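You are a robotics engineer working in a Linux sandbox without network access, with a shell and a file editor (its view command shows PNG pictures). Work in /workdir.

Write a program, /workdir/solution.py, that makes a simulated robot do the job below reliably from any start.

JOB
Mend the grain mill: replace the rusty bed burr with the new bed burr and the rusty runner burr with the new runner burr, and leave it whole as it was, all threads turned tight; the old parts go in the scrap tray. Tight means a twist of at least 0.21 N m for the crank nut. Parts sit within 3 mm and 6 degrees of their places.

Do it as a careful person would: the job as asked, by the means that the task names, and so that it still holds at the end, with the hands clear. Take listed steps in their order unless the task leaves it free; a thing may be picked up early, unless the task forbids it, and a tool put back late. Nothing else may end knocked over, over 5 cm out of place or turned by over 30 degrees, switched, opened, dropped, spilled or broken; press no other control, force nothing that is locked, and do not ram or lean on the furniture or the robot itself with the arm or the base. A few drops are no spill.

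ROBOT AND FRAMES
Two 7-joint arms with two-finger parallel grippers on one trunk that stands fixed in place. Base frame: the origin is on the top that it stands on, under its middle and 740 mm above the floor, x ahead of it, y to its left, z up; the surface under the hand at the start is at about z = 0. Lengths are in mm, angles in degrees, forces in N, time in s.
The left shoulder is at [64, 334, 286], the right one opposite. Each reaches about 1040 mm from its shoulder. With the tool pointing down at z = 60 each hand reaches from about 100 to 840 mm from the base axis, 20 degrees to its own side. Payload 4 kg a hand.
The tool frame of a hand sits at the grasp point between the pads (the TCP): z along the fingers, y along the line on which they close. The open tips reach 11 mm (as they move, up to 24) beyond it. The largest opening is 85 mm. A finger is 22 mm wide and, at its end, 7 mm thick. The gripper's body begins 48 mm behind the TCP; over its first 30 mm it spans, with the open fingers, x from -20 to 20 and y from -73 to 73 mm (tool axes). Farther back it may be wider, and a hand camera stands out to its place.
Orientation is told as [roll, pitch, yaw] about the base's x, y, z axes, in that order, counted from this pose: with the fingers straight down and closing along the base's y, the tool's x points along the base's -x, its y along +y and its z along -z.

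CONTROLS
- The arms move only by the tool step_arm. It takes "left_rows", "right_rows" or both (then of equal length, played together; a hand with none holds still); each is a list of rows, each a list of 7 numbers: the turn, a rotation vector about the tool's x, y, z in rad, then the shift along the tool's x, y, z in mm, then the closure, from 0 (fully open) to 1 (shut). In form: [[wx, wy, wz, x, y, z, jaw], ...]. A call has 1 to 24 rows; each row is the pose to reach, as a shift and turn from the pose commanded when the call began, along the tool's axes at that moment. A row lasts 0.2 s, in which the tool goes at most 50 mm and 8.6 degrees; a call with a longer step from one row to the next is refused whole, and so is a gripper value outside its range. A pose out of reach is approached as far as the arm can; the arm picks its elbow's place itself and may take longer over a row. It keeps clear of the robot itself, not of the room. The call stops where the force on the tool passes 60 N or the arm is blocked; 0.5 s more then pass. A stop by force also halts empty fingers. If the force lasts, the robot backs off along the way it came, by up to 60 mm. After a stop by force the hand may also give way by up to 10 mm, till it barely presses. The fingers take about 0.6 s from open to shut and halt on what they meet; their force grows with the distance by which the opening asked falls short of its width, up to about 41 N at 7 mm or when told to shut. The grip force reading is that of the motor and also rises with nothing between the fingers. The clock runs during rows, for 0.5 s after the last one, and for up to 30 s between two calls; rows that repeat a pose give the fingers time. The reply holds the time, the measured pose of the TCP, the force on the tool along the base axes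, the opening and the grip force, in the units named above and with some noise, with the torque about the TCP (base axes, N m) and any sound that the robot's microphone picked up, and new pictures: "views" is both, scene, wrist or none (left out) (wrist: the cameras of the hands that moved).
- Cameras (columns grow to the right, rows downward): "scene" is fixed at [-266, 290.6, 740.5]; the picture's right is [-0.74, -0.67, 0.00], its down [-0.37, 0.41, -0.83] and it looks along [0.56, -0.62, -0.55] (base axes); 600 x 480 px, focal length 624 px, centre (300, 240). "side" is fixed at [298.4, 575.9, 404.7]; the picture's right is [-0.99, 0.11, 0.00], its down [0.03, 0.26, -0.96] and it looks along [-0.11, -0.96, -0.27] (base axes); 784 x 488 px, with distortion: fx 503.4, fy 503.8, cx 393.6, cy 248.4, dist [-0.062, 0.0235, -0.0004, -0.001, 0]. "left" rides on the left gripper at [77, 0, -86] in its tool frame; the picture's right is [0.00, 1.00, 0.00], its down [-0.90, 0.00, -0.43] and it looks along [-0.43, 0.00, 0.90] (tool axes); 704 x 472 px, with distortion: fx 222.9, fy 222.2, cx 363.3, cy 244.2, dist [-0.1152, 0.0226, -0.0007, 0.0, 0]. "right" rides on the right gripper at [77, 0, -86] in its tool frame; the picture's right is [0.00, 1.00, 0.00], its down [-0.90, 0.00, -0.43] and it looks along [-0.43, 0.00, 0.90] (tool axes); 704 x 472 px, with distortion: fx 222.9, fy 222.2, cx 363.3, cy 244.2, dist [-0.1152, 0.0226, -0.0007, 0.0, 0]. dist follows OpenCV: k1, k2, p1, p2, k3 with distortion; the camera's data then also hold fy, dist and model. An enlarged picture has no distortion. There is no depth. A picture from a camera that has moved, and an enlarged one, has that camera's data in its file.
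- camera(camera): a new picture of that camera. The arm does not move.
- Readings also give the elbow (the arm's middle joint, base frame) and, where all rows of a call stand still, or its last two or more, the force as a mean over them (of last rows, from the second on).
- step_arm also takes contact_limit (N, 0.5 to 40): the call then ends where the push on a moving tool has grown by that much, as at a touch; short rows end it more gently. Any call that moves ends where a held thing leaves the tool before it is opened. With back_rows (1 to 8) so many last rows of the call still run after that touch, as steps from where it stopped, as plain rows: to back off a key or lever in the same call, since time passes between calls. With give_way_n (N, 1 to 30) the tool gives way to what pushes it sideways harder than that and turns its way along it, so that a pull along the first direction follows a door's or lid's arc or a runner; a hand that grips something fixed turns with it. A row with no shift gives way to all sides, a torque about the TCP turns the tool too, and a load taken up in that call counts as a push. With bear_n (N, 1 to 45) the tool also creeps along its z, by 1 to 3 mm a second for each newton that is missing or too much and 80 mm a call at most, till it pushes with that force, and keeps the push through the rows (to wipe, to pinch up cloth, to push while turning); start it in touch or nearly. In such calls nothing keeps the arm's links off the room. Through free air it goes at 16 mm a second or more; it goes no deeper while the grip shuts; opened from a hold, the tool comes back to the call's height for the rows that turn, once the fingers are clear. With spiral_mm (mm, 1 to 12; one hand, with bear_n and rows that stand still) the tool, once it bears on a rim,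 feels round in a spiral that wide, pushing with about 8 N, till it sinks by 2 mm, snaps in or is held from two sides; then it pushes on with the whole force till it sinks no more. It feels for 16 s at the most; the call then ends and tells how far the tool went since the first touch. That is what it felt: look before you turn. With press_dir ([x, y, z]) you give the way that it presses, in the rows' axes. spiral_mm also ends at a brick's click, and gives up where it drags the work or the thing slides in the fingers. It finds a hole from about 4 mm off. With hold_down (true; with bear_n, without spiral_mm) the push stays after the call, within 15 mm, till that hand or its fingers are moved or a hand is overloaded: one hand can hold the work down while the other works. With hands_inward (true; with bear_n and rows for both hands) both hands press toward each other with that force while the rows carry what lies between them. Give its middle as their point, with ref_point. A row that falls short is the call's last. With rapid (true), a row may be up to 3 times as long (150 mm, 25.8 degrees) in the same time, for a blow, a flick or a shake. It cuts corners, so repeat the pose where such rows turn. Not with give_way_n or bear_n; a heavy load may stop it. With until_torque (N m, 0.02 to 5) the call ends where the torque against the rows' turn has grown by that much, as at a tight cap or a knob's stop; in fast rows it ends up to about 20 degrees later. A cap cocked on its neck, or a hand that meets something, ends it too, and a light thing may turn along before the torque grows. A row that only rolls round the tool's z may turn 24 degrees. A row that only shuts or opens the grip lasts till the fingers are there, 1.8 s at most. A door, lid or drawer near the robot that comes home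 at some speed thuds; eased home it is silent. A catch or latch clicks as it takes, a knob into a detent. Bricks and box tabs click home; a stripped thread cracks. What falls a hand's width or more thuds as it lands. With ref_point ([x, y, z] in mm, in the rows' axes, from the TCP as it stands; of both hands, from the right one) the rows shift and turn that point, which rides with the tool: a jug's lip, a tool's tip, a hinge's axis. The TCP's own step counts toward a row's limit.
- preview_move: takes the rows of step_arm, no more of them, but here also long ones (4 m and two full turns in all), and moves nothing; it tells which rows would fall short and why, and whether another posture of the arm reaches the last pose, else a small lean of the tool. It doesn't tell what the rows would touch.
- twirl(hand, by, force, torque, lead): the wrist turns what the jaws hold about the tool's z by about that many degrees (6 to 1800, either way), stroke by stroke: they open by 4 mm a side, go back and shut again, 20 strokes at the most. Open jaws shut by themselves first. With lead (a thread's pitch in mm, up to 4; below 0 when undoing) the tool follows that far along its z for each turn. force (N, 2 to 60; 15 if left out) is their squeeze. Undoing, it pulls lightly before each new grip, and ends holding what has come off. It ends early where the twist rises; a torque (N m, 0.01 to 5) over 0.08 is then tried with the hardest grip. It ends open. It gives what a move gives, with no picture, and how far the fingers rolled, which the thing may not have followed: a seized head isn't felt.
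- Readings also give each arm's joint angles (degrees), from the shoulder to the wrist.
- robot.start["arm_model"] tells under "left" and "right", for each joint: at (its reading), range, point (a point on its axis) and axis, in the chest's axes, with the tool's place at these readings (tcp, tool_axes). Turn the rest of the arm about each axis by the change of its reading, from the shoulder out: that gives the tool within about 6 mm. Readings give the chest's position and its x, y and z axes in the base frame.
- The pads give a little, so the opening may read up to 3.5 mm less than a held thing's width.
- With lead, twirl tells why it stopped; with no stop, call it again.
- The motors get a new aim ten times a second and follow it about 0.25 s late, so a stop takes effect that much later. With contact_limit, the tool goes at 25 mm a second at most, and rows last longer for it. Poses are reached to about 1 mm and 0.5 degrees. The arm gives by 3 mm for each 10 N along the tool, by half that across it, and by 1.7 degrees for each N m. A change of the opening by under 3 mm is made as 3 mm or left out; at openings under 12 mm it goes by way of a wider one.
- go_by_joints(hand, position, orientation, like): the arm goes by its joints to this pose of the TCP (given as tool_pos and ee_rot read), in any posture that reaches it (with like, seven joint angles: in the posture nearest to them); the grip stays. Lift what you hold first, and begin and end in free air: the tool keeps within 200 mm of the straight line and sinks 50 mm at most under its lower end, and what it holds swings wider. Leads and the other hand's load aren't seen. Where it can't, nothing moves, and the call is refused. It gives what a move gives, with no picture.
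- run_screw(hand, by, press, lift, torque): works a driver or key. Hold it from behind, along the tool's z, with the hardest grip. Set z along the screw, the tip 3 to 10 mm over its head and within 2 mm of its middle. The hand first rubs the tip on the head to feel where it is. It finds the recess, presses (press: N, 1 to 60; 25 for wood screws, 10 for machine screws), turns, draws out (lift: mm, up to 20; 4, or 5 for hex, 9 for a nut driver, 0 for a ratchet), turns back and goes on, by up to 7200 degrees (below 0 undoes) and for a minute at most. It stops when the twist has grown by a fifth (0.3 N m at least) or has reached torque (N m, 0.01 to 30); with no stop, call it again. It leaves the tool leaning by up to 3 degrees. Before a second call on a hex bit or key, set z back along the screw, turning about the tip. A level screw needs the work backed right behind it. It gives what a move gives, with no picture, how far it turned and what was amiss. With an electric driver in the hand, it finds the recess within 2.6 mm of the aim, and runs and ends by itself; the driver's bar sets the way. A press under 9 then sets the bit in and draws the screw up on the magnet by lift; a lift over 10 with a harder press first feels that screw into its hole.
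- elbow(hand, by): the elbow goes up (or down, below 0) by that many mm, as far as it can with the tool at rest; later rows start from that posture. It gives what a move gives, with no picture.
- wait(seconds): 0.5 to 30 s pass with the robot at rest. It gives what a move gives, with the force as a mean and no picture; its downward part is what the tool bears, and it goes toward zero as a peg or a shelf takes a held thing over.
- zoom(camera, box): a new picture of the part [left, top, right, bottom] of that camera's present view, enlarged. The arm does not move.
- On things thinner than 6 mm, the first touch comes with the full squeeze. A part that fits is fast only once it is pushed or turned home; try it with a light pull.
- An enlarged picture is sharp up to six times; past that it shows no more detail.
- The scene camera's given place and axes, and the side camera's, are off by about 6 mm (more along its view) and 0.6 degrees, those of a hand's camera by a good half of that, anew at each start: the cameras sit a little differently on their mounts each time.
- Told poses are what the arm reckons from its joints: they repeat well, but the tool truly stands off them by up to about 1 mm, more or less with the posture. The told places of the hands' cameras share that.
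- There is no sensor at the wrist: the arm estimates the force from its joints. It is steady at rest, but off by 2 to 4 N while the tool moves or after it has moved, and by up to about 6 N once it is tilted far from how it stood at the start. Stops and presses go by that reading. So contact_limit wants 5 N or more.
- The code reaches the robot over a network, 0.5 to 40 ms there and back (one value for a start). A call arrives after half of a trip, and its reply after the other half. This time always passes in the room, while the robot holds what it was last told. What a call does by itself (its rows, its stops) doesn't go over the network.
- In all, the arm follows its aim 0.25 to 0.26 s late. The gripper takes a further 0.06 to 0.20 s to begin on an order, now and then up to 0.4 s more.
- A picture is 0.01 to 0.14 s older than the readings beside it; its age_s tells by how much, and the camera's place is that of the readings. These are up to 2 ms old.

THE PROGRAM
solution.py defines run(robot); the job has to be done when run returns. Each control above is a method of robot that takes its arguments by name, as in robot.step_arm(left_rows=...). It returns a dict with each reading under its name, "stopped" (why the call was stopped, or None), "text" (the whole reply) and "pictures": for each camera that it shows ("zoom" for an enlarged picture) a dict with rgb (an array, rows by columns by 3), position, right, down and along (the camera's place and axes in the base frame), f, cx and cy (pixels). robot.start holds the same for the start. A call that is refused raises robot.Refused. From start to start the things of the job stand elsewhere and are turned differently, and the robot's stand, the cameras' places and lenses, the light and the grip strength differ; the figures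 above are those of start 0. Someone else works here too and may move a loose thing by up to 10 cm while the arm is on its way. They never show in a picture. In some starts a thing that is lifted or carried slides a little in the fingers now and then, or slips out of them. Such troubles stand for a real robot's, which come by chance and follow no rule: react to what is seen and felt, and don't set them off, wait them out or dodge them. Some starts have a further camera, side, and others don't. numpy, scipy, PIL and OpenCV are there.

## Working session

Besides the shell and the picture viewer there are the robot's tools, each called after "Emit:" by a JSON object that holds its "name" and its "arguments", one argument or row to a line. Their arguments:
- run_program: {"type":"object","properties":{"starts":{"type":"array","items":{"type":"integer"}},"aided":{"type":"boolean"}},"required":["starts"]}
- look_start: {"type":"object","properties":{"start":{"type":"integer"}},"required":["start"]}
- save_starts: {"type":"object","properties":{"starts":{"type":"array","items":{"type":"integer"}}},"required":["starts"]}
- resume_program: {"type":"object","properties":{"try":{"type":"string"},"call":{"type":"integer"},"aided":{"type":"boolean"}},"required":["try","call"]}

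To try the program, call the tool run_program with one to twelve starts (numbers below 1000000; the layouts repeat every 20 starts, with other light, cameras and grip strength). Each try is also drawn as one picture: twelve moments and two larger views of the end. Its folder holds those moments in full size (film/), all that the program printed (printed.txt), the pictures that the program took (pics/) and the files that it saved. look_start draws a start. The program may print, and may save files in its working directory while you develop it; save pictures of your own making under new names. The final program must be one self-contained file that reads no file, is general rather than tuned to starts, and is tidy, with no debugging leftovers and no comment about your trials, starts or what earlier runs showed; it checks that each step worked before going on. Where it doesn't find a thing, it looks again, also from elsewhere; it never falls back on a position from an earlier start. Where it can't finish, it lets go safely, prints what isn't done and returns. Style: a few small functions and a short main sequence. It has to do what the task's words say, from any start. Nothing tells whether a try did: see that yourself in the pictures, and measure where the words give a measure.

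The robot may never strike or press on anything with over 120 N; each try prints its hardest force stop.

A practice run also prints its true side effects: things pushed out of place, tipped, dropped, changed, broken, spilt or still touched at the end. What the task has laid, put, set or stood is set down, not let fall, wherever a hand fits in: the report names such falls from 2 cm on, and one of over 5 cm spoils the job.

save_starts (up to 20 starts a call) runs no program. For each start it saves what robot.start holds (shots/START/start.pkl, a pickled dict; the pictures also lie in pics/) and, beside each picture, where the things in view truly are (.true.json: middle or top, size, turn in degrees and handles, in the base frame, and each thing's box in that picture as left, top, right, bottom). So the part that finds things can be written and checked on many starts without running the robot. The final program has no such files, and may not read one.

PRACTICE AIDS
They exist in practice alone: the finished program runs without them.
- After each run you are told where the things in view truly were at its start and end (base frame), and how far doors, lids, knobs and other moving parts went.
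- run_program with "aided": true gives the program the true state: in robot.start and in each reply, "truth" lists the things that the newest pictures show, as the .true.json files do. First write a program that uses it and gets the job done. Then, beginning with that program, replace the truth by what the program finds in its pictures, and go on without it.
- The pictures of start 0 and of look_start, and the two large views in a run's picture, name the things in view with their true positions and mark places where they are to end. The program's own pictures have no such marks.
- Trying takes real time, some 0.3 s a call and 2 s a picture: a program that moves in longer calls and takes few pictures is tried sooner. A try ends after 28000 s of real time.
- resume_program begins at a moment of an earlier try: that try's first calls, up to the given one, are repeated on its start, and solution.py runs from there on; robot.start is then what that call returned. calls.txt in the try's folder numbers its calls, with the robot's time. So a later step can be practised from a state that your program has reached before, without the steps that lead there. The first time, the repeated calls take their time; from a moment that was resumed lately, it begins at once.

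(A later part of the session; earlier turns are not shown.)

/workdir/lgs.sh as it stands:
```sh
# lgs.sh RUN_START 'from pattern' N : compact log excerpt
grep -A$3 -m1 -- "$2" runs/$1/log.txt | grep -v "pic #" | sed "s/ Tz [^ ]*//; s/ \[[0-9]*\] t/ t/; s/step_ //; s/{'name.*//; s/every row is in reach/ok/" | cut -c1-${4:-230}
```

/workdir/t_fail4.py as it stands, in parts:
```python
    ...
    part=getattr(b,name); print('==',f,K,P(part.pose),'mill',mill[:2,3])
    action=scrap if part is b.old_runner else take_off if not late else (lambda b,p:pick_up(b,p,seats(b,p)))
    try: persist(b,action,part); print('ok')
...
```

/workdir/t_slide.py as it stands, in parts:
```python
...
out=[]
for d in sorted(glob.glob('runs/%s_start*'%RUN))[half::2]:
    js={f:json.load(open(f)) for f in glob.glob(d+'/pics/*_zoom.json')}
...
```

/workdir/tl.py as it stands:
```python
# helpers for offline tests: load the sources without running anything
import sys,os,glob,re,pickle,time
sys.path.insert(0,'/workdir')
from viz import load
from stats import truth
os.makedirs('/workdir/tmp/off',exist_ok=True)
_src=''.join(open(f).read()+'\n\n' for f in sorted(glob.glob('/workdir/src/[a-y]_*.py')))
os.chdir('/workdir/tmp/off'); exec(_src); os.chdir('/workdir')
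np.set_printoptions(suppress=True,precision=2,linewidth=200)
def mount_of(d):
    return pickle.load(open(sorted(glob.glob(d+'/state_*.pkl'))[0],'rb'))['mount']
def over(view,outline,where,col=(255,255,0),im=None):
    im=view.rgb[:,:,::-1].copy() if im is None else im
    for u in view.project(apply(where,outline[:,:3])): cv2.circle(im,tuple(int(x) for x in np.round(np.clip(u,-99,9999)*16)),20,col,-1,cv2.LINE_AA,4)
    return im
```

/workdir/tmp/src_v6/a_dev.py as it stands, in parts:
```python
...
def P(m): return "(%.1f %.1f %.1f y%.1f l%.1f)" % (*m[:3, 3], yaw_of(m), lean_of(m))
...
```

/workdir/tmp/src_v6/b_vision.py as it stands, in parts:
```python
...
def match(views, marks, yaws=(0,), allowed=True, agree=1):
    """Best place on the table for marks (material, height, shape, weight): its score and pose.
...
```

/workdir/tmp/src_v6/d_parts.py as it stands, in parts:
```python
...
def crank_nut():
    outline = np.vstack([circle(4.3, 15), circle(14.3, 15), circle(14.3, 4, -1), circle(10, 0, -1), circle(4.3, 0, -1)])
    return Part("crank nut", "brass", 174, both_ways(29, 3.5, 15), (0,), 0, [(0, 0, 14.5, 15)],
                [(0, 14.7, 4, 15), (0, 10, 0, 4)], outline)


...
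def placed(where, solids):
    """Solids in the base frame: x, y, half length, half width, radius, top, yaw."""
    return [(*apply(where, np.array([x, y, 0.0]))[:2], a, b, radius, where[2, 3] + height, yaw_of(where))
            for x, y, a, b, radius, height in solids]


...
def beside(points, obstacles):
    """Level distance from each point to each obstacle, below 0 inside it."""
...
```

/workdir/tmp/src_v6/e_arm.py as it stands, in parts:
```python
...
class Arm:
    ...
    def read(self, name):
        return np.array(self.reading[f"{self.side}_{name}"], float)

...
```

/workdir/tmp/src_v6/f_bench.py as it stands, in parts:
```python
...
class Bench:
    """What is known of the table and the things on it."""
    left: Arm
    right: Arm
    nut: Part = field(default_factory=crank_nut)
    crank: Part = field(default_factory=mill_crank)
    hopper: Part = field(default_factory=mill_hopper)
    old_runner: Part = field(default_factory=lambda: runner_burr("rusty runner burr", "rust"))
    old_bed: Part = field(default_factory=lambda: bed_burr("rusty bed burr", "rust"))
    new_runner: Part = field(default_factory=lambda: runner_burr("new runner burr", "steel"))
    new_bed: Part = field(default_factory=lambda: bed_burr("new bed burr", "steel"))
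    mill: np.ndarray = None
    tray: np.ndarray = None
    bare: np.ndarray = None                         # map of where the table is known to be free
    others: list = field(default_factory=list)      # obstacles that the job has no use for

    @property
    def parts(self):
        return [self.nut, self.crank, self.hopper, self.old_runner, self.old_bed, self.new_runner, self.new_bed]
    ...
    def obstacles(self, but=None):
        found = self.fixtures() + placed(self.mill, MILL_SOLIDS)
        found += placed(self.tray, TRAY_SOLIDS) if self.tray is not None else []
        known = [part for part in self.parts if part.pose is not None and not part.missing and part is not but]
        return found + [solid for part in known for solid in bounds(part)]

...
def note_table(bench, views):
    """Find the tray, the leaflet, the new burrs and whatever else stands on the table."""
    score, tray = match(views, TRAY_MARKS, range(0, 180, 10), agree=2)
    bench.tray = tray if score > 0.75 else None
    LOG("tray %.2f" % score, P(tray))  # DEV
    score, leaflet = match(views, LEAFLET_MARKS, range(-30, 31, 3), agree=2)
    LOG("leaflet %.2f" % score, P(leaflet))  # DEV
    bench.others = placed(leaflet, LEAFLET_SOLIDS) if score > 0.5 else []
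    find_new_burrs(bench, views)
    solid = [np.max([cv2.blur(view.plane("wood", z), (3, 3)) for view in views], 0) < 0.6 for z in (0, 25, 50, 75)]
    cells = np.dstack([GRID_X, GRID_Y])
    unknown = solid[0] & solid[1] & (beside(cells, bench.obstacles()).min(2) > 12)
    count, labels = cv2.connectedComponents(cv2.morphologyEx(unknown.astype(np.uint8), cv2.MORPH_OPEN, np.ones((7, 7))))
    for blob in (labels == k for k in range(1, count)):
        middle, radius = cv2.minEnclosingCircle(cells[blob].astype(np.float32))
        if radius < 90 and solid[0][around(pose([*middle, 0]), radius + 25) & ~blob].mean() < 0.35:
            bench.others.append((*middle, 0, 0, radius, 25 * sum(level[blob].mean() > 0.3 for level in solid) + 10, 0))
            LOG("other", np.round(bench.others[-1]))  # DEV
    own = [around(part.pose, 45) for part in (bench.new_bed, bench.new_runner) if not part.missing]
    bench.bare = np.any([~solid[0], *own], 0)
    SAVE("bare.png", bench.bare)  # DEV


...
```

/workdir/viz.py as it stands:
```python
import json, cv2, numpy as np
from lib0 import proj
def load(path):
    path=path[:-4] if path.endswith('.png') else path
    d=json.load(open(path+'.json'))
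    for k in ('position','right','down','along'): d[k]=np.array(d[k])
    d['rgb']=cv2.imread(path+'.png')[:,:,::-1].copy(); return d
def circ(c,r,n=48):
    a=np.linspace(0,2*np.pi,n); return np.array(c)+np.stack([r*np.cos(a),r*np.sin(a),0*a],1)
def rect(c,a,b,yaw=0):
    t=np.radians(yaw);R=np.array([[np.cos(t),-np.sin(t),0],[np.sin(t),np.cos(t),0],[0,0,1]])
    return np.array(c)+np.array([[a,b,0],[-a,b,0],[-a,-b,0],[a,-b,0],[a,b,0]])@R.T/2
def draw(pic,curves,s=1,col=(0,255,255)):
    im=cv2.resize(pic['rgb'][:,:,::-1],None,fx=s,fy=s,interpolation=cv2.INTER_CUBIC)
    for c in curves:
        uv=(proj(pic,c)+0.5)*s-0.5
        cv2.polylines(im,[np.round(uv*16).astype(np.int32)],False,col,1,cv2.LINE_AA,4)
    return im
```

View /workdir/runs/016_start120/film.png

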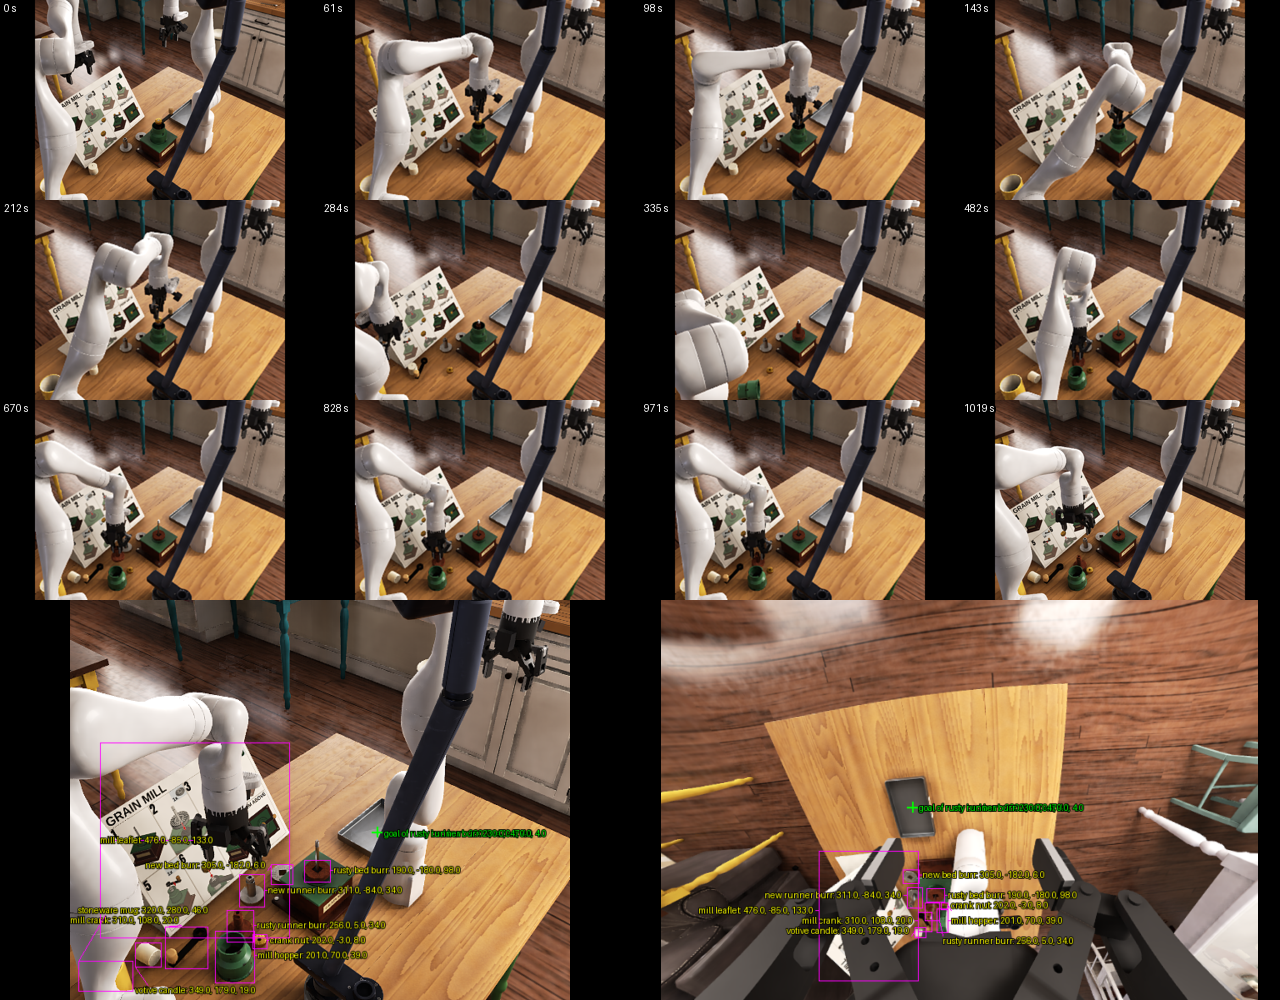

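```bash
cd /workdir && cat t_fail4.py; cat > t_cases.py <<'EOF'
# turn every search result of a dev run into a mock case: python3 t_cases.py RUN
import sys,glob,re,pickle,os,numpy as np
exec(open('tl.py').read())
NAMES=dict(zip(['crank nut','crank','hopper','rusty runner burr','rusty bed burr','new runner burr','new bed burr'],['nut','crank','hopper','old_runner','old_bed','new_runner','new_bed']))
for d in sorted(glob.glob('runs/%s_start*'%sys.argv[1])):
    L=open(d+'/log.txt').read().split('\n'); n=0; stage=None; last=None; K=int(d.split('start')[1])%20; slipped=False
    for l in L:
        m=re.match(r'  #(\d+)',l)
        if m: n=int(m.group(1))
        if l.startswith('====='): stage=l.split(' after')[0][6:]; done=False
        if l.startswith('FOUND') and stage.split()[0] in('take_off','scrap','mount','fasten') and not done:
            f=min((f for f in glob.glob(d+'/e*.pkl') if int(f[-7:-4])>n-2),key=lambda f:abs(int(f[-7:-4])-n-1),default=None)
            e=pickle.load(open(f,'rb')); s=pickle.load(open(d+'/state_%s.pkl'%stage.replace(' ','_'),'rb')); name=NAMES[e['name']]
            poses=[p[0] for p in s['parts']]; poses[list(NAMES.values()).index(name)]=e['found']; done=True
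            o=[x for x in s['others'] if np.hypot(x[0]-s['tray'][0,3],x[1]-s['tray'][1,3])>30]
            pickle.dump((s['mill'],s['tray'],o,poses,name,K,stage.split()[0] in('mount','fasten'),s['bare']),open('tmp/mock/r%s_%s.pkl'%(d[-3:],name),'wb')); print(d[-3:],name,P(e['found']),f[-8:],'|',l[6:70])
EOF
python3 t_cases.py 016
```

```text
# replay a failed MC case from its first state
import sys
src=open('t_mc.py').read(); a=src.index('for it in range'); sys.argv=[sys.argv[0],'99']+sys.argv[1:]
exec(src[:a])
for f in sys.argv[2:]:
    mill,tray,others,poses,name,K,late=pickle.load(open(f,'rb')); _LOG=sys.stdout; r=Mock(K); b=Bench(Arm(r,'left'),Arm(r,'right')); survey(b); r.t=11
    for p,w in zip(b.parts,poses): p.pose=w
    part=getattr(b,name); print('==',f,K,P(part.pose),'mill',mill[:2,3])
    action=scrap if part is b.old_runner else take_off if not late else (lambda b,p:pick_up(b,p,seats(b,p)))
    try: persist(b,action,part); print('ok')
    except (Failed,Hopeless) as e: print('FAIL',e)
120 nut (189.7 -180.1 180.0 y126.2 l4.7) e100.pkl | crank nut err 2.3 lean err 0.0 (188.3 -180.7 180.0 y80.4 l0.0) {
120 crank (330.1 36.3 1.4 y120.0 l5.4) e154.pkl | crank err 1.9 lean err 0.0 (330.1 36.3 0.0 y120.0 l0.0) {'name':
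120 hopper (148.5 103.9 38.8 y-47.9 l94.1) e184.pkl | hopper err 2.4 lean err 1.1 (148.5 103.9 38.8 y-47.9 l94.1) {'na
120 old_runner (34.8 -77.4 0.0 y-77.4 l0.0) e241.pkl | rusty runner burr err 1.8 lean err 0.0 (34.8 -77.4 0.0 y-77.4 l0
121 crank (32.5 59.4 14.8 y-26.4 l81.5) e177.pkl | crank err 1.7 lean err 0.5 (32.5 59.4 14.8 y-26.4 l81.5) {'name'
121 old_runner (429.2 -253.0 0.0 y142.3 l0.0) e227.pkl | rusty runner burr err 1.3 lean err 0.0 (429.2 -253.0 0.0 y142.3 
121 old_bed (296.7 -311.1 12.6 y19.1 l31.1) e277.pkl | rusty bed burr err 1.5 lean err 1.1 (296.7 -311.1 15.0 y19.1 l31
122 nut (241.0 -180.3 181.0 y-111.0 l6.4) e099.pkl | crank nut err 1.1 lean err 0.0 (239.2 -180.5 181.0 y75.0 l0.0) {
122 crank (329.3 -143.0 1.0 y-16.1 l3.7) e192.pkl | crank err 1.3 lean err 0.0 (329.3 -143.0 0.0 y-16.1 l0.0) {'name
122 hopper (239.5 -180.7 81.0 y36.4 l0.0) e246.pkl | hopper err 1.1 lean err 0.0 (239.2 -180.5 81.0 y-99.6 l0.0) {'na
122 old_runner (422.7 -63.3 31.4 y118.7 l111.4) e292.pkl | rusty runner burr err 1.5 lean err 0.6 (422.7 -63.3 31.4 y118.7 
122 old_bed (247.4 -234.8 93.5 y-11.7 l168.8) e327.pkl | rusty bed burr err 1.7 lean err 2.2 (247.5 -232.5 81.7 y168.3 l1
122 crank (194.8 86.3 15.8 y4.2 l78.2) e489.pkl | crank err 1.4 lean err 3.8 (194.8 86.3 14.7 y4.2 l78.2) {'name':
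127 crank (164.4 -345.5 18.9 y-30.1 l126.6) e145.pkl | crank err 2.2 lean err 1.4 (164.4 -345.5 19.2 y-30.1 l126.6) {'n
127 old_runner (307.3 -472.1 31.4 y174.1 l111.4) e311.pkl | rusty runner burr err 5.6 lean err 0.6 (307.3 -472.1 31.4 y174.1
127 old_bed (232.5 -230.1 19.0 y-48.8 l163.7) e437.pkl | rusty bed burr err 1.8 lean err 1.3 (232.6 -226.8 8.1 y131.2 l16
127 new_bed (311.1 -36.6 22.2 y-23.9 l157.8) e504.pkl | new bed burr err 2.8 lean err 2.2 (311.1 -36.6 22.1 y-23.9 l157.
128 nut (17.1 -66.7 14.6 y74.7 l90.0) e100.pkl | crank nut err 1.2 lean err 0.0 (17.1 -66.7 14.6 y74.7 l90.0) {'n
130 hopper (241.0 -179.5 81.0 y-106.6 l0.0) e126.pkl | hopper err 1.5 lean err 0.0 (241.2 -179.2 81.0 y-89.0 l0.0) {'na
130 new_bed (187.0 1.9 12.0 y-171.9 l180.0) e211.pkl | new bed burr err 1.0 lean err 0.0 (187.0 1.9 12.0 y-171.9 l180.0
131 old_runner (376.4 -295.4 31.1 y76.5 l109.7) e157.pkl | rusty runner burr err 4.6 lean err 0.7 (376.4 -295.4 31.1 y76.5 
131 old_bed (396.3 -189.4 12.0 y-157.9 l180.0) e259.pkl | rusty bed burr err 4.1 lean err 0.0 (396.3 -189.4 0.0 y22.1 l0.0
131 new_bed (581.9 260.1 12.0 y77.6 l180.0) e289.pkl | new bed burr err 2.2 lean err 0.0 (581.9 260.1 0.0 y-102.4 l0.0)
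131 new_runner (297.0 216.2 0.0 y52.8 l0.0) e344.pkl | new runner burr err 2.1 lean err 0.0 (297.0 216.2 0.0 y52.8 l0.0
134 new_runner (240.5 -28.2 104.0 y-90.3 l0.0) e310.pkl | new runner burr err 1.5 lean err 0.0 (240.4 -28.5 104.0 y-90.3 l
134 hopper (491.5 104.4 38.8 y-30.9 l94.3) e389.pkl | hopper err 2.7 lean err 1.3 (491.5 104.4 38.8 y-30.9 l94.3) {'na
136 crank (149.6 40.9 13.5 y-126.8 l82.1) e239.pkl | crank err 2.4 lean err 0.1 (149.6 40.9 14.8 y-126.8 l82.1) {'nam
138 hopper (289.5 -128.2 81.0 y-70.2 l0.0) e147.pkl | hopper err 0.9 lean err 0.0 (290.2 -129.2 81.0 y-76.7 l0.0) {'na
138 new_bed (252.1 44.9 4.7 y55.9 l7.4) e234.pkl | new bed burr err 1.4 lean err 0.6 (250.7 45.6 15.6 y-124.1 l172.
138 hopper (68.8 -243.8 43.2 y109.8 l101.4) e369.pkl | hopper err 2.1 lean err 1.6 (68.8 -243.8 43.2 y109.8 l101.4) {'n
138 crank (236.9 -256.8 15.0 y144.2 l90.0) e480.pkl | crank err 4.1 lean err 0.0 (236.9 -256.8 15.0 y144.2 l90.0) {'na
```

```bash
cd /workdir && python3 - <<'EOF'
s=open('src/f_bench.py').read()
s=s.replace("""    unknown = solid[0] & solid[1] & (beside(cells, bench.obstacles()).min(2) > 12)
""","""    known = bench.obstacles() + placed(tray, [(0, 0, 100, 60, 0, 0)])
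    unknown = solid[0] & solid[1] & (beside(cells, known).min(2) > 12)
""")
open('src/f_bench.py','w').write(s)
for f in ('t_fail3.py','t_fail4.py'):
    s=open(f).read()
    s=s.replace("mill,tray,others,poses,name,K,late=pickle.load(open(f,'rb'));","mill,tray,others,poses,name,K,late,*bare=pickle.load(open(f,'rb'));")
    s=s.replace("    for p,w in zip(b.parts,poses): p.pose=w\n","    for p,w in zip(b.parts,poses): p.pose=w\n    if bare: b.mill,b.tray,b.others,b.bare=mill,tray,others,bare[0]\n")
    open(f,'w').write(s)
EOF
python3 build.py dev; python3 t_fail3.py r121_crank.pkl r122_old_runner.pkl r128_nut.pkl r134_hopper.pkl r138_crank.pkl | cut -c1-210
```

```text
1737 lines
== r121_crank.pkl 1 (32.5 59.4 14.8 y-26.4 l81.5) mill [ 289.52603531 -130.97167097]
   left 30 none above floor
   left 30 none above floor
   left 22 n 67 fine 0 best reach 4 room 1.9 [-29.  26.  16.] ball [ 7.         23.         19.03076923  4.        ] obst [-20.   0.  90.  35.   0. 130.   0.] max room 2
   left 22 none above floor
   left 22 none above floor
   right 30 none above floor
   right 30 none above floor
   right 22 n 67 fine 0 best reach 34 room 1.9 [-13. -26. -16.] ball [ -7.         -23.          19.03076923   4.        ] obst [-20.   0.  90.  35.   0. 130.   0.] max room 2
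   right 22 none above floor
   right 22 none above floor
== r122_old_runner.pkl 2 (422.7 -63.3 31.4 y118.7 l111.4) mill [ 239.22422003 -180.52232814]
   left 20 n 67 fine 0 best reach 20 room -7.8 [-22.   4. -19.] ball [  7.         -22.          19.24615385   4.        ] obst [ 549. -250.   91.  212.    0.   43.    0.] max room -8
   left 58 n 85 fine 0 best reach 20 room -2.9 [-22.   4. -19.] ball [ -7.         -41.          11.23076923   4.        ] obst [ 549. -250.   91.  212.    0.   43.    0.] max room -3
   right 20 n 67 fine 0 best reach 4 room -7.8 [78. -4. 19.] ball [-7.         22.         19.24615385  4.        ] obst [ 549. -250.   91.  212.    0.   43.    0.] max room -8
   right 58 n 85 fine 0 best reach 9 room -2.9 [74. -4. 19.] ball [ 7.         41.         11.23076923  4.        ] obst [ 549. -250.   91.  212.    0.   43.    0.] max room -3
== r128_nut.pkl 8 (17.1 -66.7 14.6 y74.7 l90.0) mill [139.63470996 -28.93728327]
   left 29 n 62 fine 0 best reach 9 room -13.4 [-92.  26.  14.] ball [ 7.         26.5        18.07058824  4.        ] obst [  0.   0.   0.   0.  48. 110.   0.] max room -13
   left 29 n 62 fine 0 best reach 10 room -7.7 [-96.  18.  13.] ball [ 7.         26.5        18.07058824  4.        ] obst [  0.   0.   0.   0.  48. 110.   0.] max room -8
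   right 29 n 62 fine 0 best reach -13 room -20.2 [66. 27.  3.] ball [  0.    43.25 -62.    20.  ] obst [-20.   0.  90.  35.   0. 130.   0.] max room -13
   right 29 n 62 fine 0 best reach -13 room -20.1 [-112.  -18.   -3.] ball [  0.   -43.25 -62.    20.  ] obst [-20.   0.  90.  35.   0. 130.   0.] max room -8
== r134_hopper.pkl 14 (491.5 104.4 38.8 y-30.9 l94.3) mill [240.40181598 -28.52425147]
   left 57 n 108 fine 0 best reach 17 room -41.2 [ 81. -21.  21.] ball [-7.         40.5        11.61538462  4.        ] obst [ 529. -144.   73.  212.    0.   93.   12.] max room -41
   right 57 n 108 fine 0 best reach 17 room -41.2 [  2. -21.  21.] ball [-7.         40.5        11.61538462  4.        ] obst [ 529. -144.   73.  212.    0.   93.   12.] max room -41
== r138_crank.pkl 18 (236.9 -256.8 15.0 y144.2 l90.0) mill [ 290.24056647 -129.24788957]
   left 30 none above floor
   left 30 none above floor
   left 22 n 50 fine 4 best reach 36 room 13.7 [-46.  18.  -3.] ball [   0.    0. -100.   42.] obst [ 290. -129.   64.   64.    0.   81.   -0.] max room 24
   left 22 none above floor
   left 22 n 2 fine 0 best reach 18 room 0.9 [-47.  27.  -3.] ball [   0.    0. -100.   42.] obst [ 290. -129.   64.   64.    0.   81.   -0.] max room 1
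   right 30 none above floor
   right 30 none above floor
   right 22 n 50 fine 0 best reach -6 room -2.7 [  1. -18.  13.] ball [  77.    0. -100.   28.] obst [ 290. -129.   64.   64.    0.   81.   -0.] max room 24
   right 22 none above floor
   right 22 n 2 fine 0 best reach 16 room -26.0 [  4. -27.   3.] ball [  77.    0. -100.   28.] obst [ 290. -129.   64.   64.    0.   81.   -0.] max room 1
```

```bash
cd /workdir && sh lgs.sh 016_start121 "FOUND crank" 30 250; echo; sh lgs.sh 016_start128 "FOUND crank nut" 12 250; echo; sh lgs.sh 016_start138 "FOUND crank" 50 250
```

```text
FOUND crank err 1.7 lean err 0.5 (32.5 59.4 14.8 y-26.4 l81.5) 
travel room 20 reach 3 via []
  #178 t396.0 l 16  p [268.8, 544.0, 448.0] r [0.5, -0.4, -134.6] F [0.5, -1.0, 0.6] w 84.7 gf 0.1 q [29, -8, 66, 83, 6, 100, -8]  
  #179 t400.1 l go_by 0  p [271.7, 541.4, 450.3] r [-0.3, 0.1, -135.2] F [-0.5, -0.2, -0.2] w 84.7 gf 0.2 q [-32, -1, 11, 82, 0, 99, 0]  
MISHAP the crank is out of reach
MISHAP the crank is out of reach
MISHAP the crank is out of reach
MISHAP the crank is out of reach
MISHAP the crank is out of reach
MISHAP the crank is out of reach
MISHAP the crank is out of reach
MISHAP the crank is out of reach
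FAILED take_off crank it keeps going wrong
===== take_off hopper after call 179 t 400.1
plan hopper left grips 24 pairs 288
try 34.5 [-64. 515. 159.   5.   0.   0.] [-44. 300.  78.  14.   0.   0.]
preview 10 ok
preview 6 ok
travel room 20 reach 3 via []
  #182 t435.3 l 22  p [391.1, -21.6, 265.4] r [-0.1, 0.4, 137.1] F [-0.5, 0.8, 1.0] w 73.0 gf 0.2 q [30, 27, -25, 80, 11, 73, -13]  
  #183 t437.4 l 4  p [290.9, -130.1, 229.4] r [0.2, 0.0, 120.9] F [0.3, 1.2, -1.0] w 73.0 gf 0.0 q [46, 34, -29, 77, 17, 72, -17]  
sight hopper 0.59 (290.8 -132.1 81.0 y-89.0 l0.0) TRUE (291.0 -130.0 81.5 y-90 l0)
  #185 t438.3 l 1  p [290.4, -131.0, 229.7] r [0.2, 0.0, 120.9] F [0.2, 0.4, -1.3] w 73.0 gf 0.0 q [46, 34, -29, 77, 17, 72, -17]  
  #186 t442.0 l 15 contact_limit=8 p [289.1, -130.7, 158.5] r [-0.2, -0.2, 121.3] F [-0.2, 0.4, -0.6] w 73.0 gf 0.1 q [47, 38, -27, 84, 19, 61, -20]  
  #187 t444.1 l 2  p [289.1, -130.6, 158.8] r [-0.3, -0.2, 121.3] F [0.7, 2.2, 0.0] w 56.6 gf 42.2 q [47, 38, -27, 84, 19, 62, -20]  
  #188 t445.8 l 6  p [288.3, -130.7, 276.2] r [-0.2, -0.3, 121.3] F [-0.6, 1.1, -2.1] w 56.6 gf 41.8 q [47, 32, -29, 71, 15, 79, -16]  
try 37.0 [-44. 300.  78.  15.  -0.  -0.]
preview 5 ok
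travel room 20 reach 3 via [326]
  #190 t449.5 l 15  p [229.0, 145.7, 186.5] r [0.0, 0.1, 150.3] F [-1.3, 0.3, -2.0] w 56.6 gf 42.3 q [25, 3, -22, 129, 1, 48, -19]  

FOUND crank nut err 1.2 lean err 0.0 (17.1 -66.7 14.6 y74.7 l90.0) 
travel room 20 reach 3 via []
  #101 t213.8 l 18  p [271.8, 542.6, 452.9] r [0.1, 0.0, -135.1] F [0.4, 0.2, 0.0] w 84.8 gf 0.0 q [63, -29, 63, 82, 28, 109, -38]  
  #102 t215.6 l elbow 0  p [271.9, 542.2, 452.5] r [-0.3, 0.0, -135.1] F [1.3, 1.4, -0.2] w 84.8 gf 0.1 q [38, -11, 68, 82, 10, 101, -13]  left hand out of reach, approached as far as the arm can: row 1
  #103 t219.9 l go_by 0  p [272.1, 541.8, 449.8] r [-0.2, 0.1, -134.9] F [0.1, 1.7, 0.1] w 84.8 gf 0.2 q [-34, -1, 9, 82, 0, 99, 0]  
MISHAP the crank nut is out of reach
MISHAP the crank nut is out of reach
MISHAP the crank nut is out of reach
MISHAP the crank nut is out of reach
MISHAP the crank nut is out of reach
MISHAP the crank nut is out of reach
MISHAP the crank nut is out of reach
MISHAP the crank nut is out of reach

FOUND crank err 4.1 lean err 0.0 (236.9 -256.8 15.0 y144.2 l90.0) 
plan crank left grips 4 pairs 0
plan crank left grips 4 pairs 5
try 15.0 [-80. 566.  31. -44.   9.   7.] [ -5. 583.  31. 100.   9.   7.]
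preview 6 ok
preview 9 ok
preview 5 ok
travel room 11 reach 3 via [204, 160]
  #484 t917.2 l 15  p [164.7, -234.1, 110.4] r [7.5, 9.0, 55.4] F [0.5, -0.5, -1.6] w 38.4 gf 0.0 q [62, 48, -20, 74, 4, 58, 46]  
sight crank 0.48 (235.2 -257.8 15.0 y147.1 l90.0) TRUE (225.0 -275.9 -7.0 y146 l90)
  #486 t919.8 l 1  p [161.5, -239.4, 109.8] r [7.4, 9.0, 58.2] F [1.3, 0.2, -2.1] w 38.4 gf 0.0 q [63, 48, -19, 74, 3, 58, 43]  
  #487 t923.6 l 16 contact_limit=8 p [153.1, -232.6, 30.5] r [7.4, 9.1, 58.2] F [2.0, 0.8, -1.5] w 38.4 gf 0.1 q [63, 53, -19, 79, 5, 47, 43]  
  #488 t925.0 l 2  p [152.8, -232.9, 31.5] r [7.4, 8.6, 58.2] F [1.0, 0.0, 0.0] w 22.4 gf 33.2 q [64, 53, -18, 79, 5, 47, 43]  
  #489 t925.9 l 2  p [153.1, -231.9, 61.0] r [7.4, 8.7, 58.2] F [0.9, -0.1, -2.2] w 22.4 gf 33.1 q [64, 51, -18, 79, 3, 50, 44]  
try 12.5 [ -5. 583.  31. 100.   9.   7.]
preview 13 left hand would fall short: row 1, 2, 9, 10, 11, 12, 13 (row 1: the arm would meet the other arm; short by 15.0 mm and 0.0 degrees; another posture of the arm reaches the last pose)
try 6.8 [  6. 603.  31. 109.   9.   7.]
preview 12 left hand would fall short: row 1, 2, 9, 10, 11, 12 (row 1: the arm would meet the other arm; short by 45.0 mm and 0.0 degrees; another posture of the arm reaches the last pose)
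MISHAP the crank cannot be brought to its place
try 33.9 [-51. 320.  31. -71.   9.   7.]
preview 8 left hand would fall short: row 1, 2, 3 (row 1: the arm would meet the other arm; short by 35.0 mm and 0.0 degrees; another posture of the arm reaches the last pose)
try 18.5 [-42. 477.  31. 101.   9.   7.]
preview 11 left hand would fall short: row 1, 2, 10, 11 (row 1: the arm would meet the other arm; short by 45.0 mm and 0.0 degrees; another posture of the arm reaches the last pose)
try 17.9 [-48. 314.  31. -94.   9.   7.]
preview 8 left hand would fall short: row 1, 2 (row 1: the arm would meet the other arm; short by 45.0 mm and 0.0 degrees; another posture of the arm reaches the last pose)
try 12.5 [-63. 377.  31. 102.   9.   7.]
preview 9 left hand would fall short: row 1, 2, 3 (row 1: the arm would meet the other arm; short by 45.0 mm and 0.0 degrees; another posture of the arm reaches the last pose)
try 6.5 [  5. 607.  31.  93.   9.   7.]
preview 12 left hand would fall short: row 1, 2, 9, 10, 11, 12 (row 1: the arm would meet the other arm; short by 45.0 mm and 0.0 degrees; another posture of the arm reaches the last pose)
MISHAP the crank cannot be brought to its place
MISHAP the crank cannot be brought to its place
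MISHAP the crank cannot be brought to its place
MISHAP the crank cannot be brought to its place
MISHAP the crank cannot be brought to its place
MISHAP the crank cannot be brought to its place
MISHAP the crank cannot be brought to its place
FAILED mount crank it keeps going wrong
  #497 t964.4 l 2  p [153.1, -232.2, 60.8] r [7.4, 8.8, 58.2] F [0.8, -0.1, -1.9] w 22.4 gf 32.6 q [64, 51, -18, 79, 3, 50, 44]  
  #498 t966.7 l 9 contact_limit=6 p [152.6, -233.0, 31.5] r [7.4, 8.7, 58.2] F [1.0, 1.6, -0.6] w 22.4 gf 32.9 q [64, 53, -18, 79, 4, 47, 44] stopped in row 9 (left hand): the force on the tool changed by as much as was asked; the c 
  #499 t968.1 l 2  p [152.6, -233.0, 31.6] r [7.4, 8.7, 58.2] F [1.3, 1.1, -1.2] w 37.6 gf 0.1 q [64, 53, -18, 79, 4, 47, 44]  
  #500 t969.6 l 5  p [152.9, -232.4, 111.6] r [7.3, 8.8, 58.3] F [0.9, -0.8, -1.5] w 37.6 gf 0.1 q [64, 47, -19, 76, 3, 57, 43]  
EXTRA #502 [('new bed burr', [290.0, -130.0, 98.0], -90.0, 0), ('new runner burr', [289.0, -130.0, 138.0], 175.0, 0), ('mill hopper', [291.0, -130.0, 120.0], 158.0, 0), ('mill crank', [189.0, -253.0, 13.0], 146.0, 90), ('crank nut', [125.0, -130.0, 8
```

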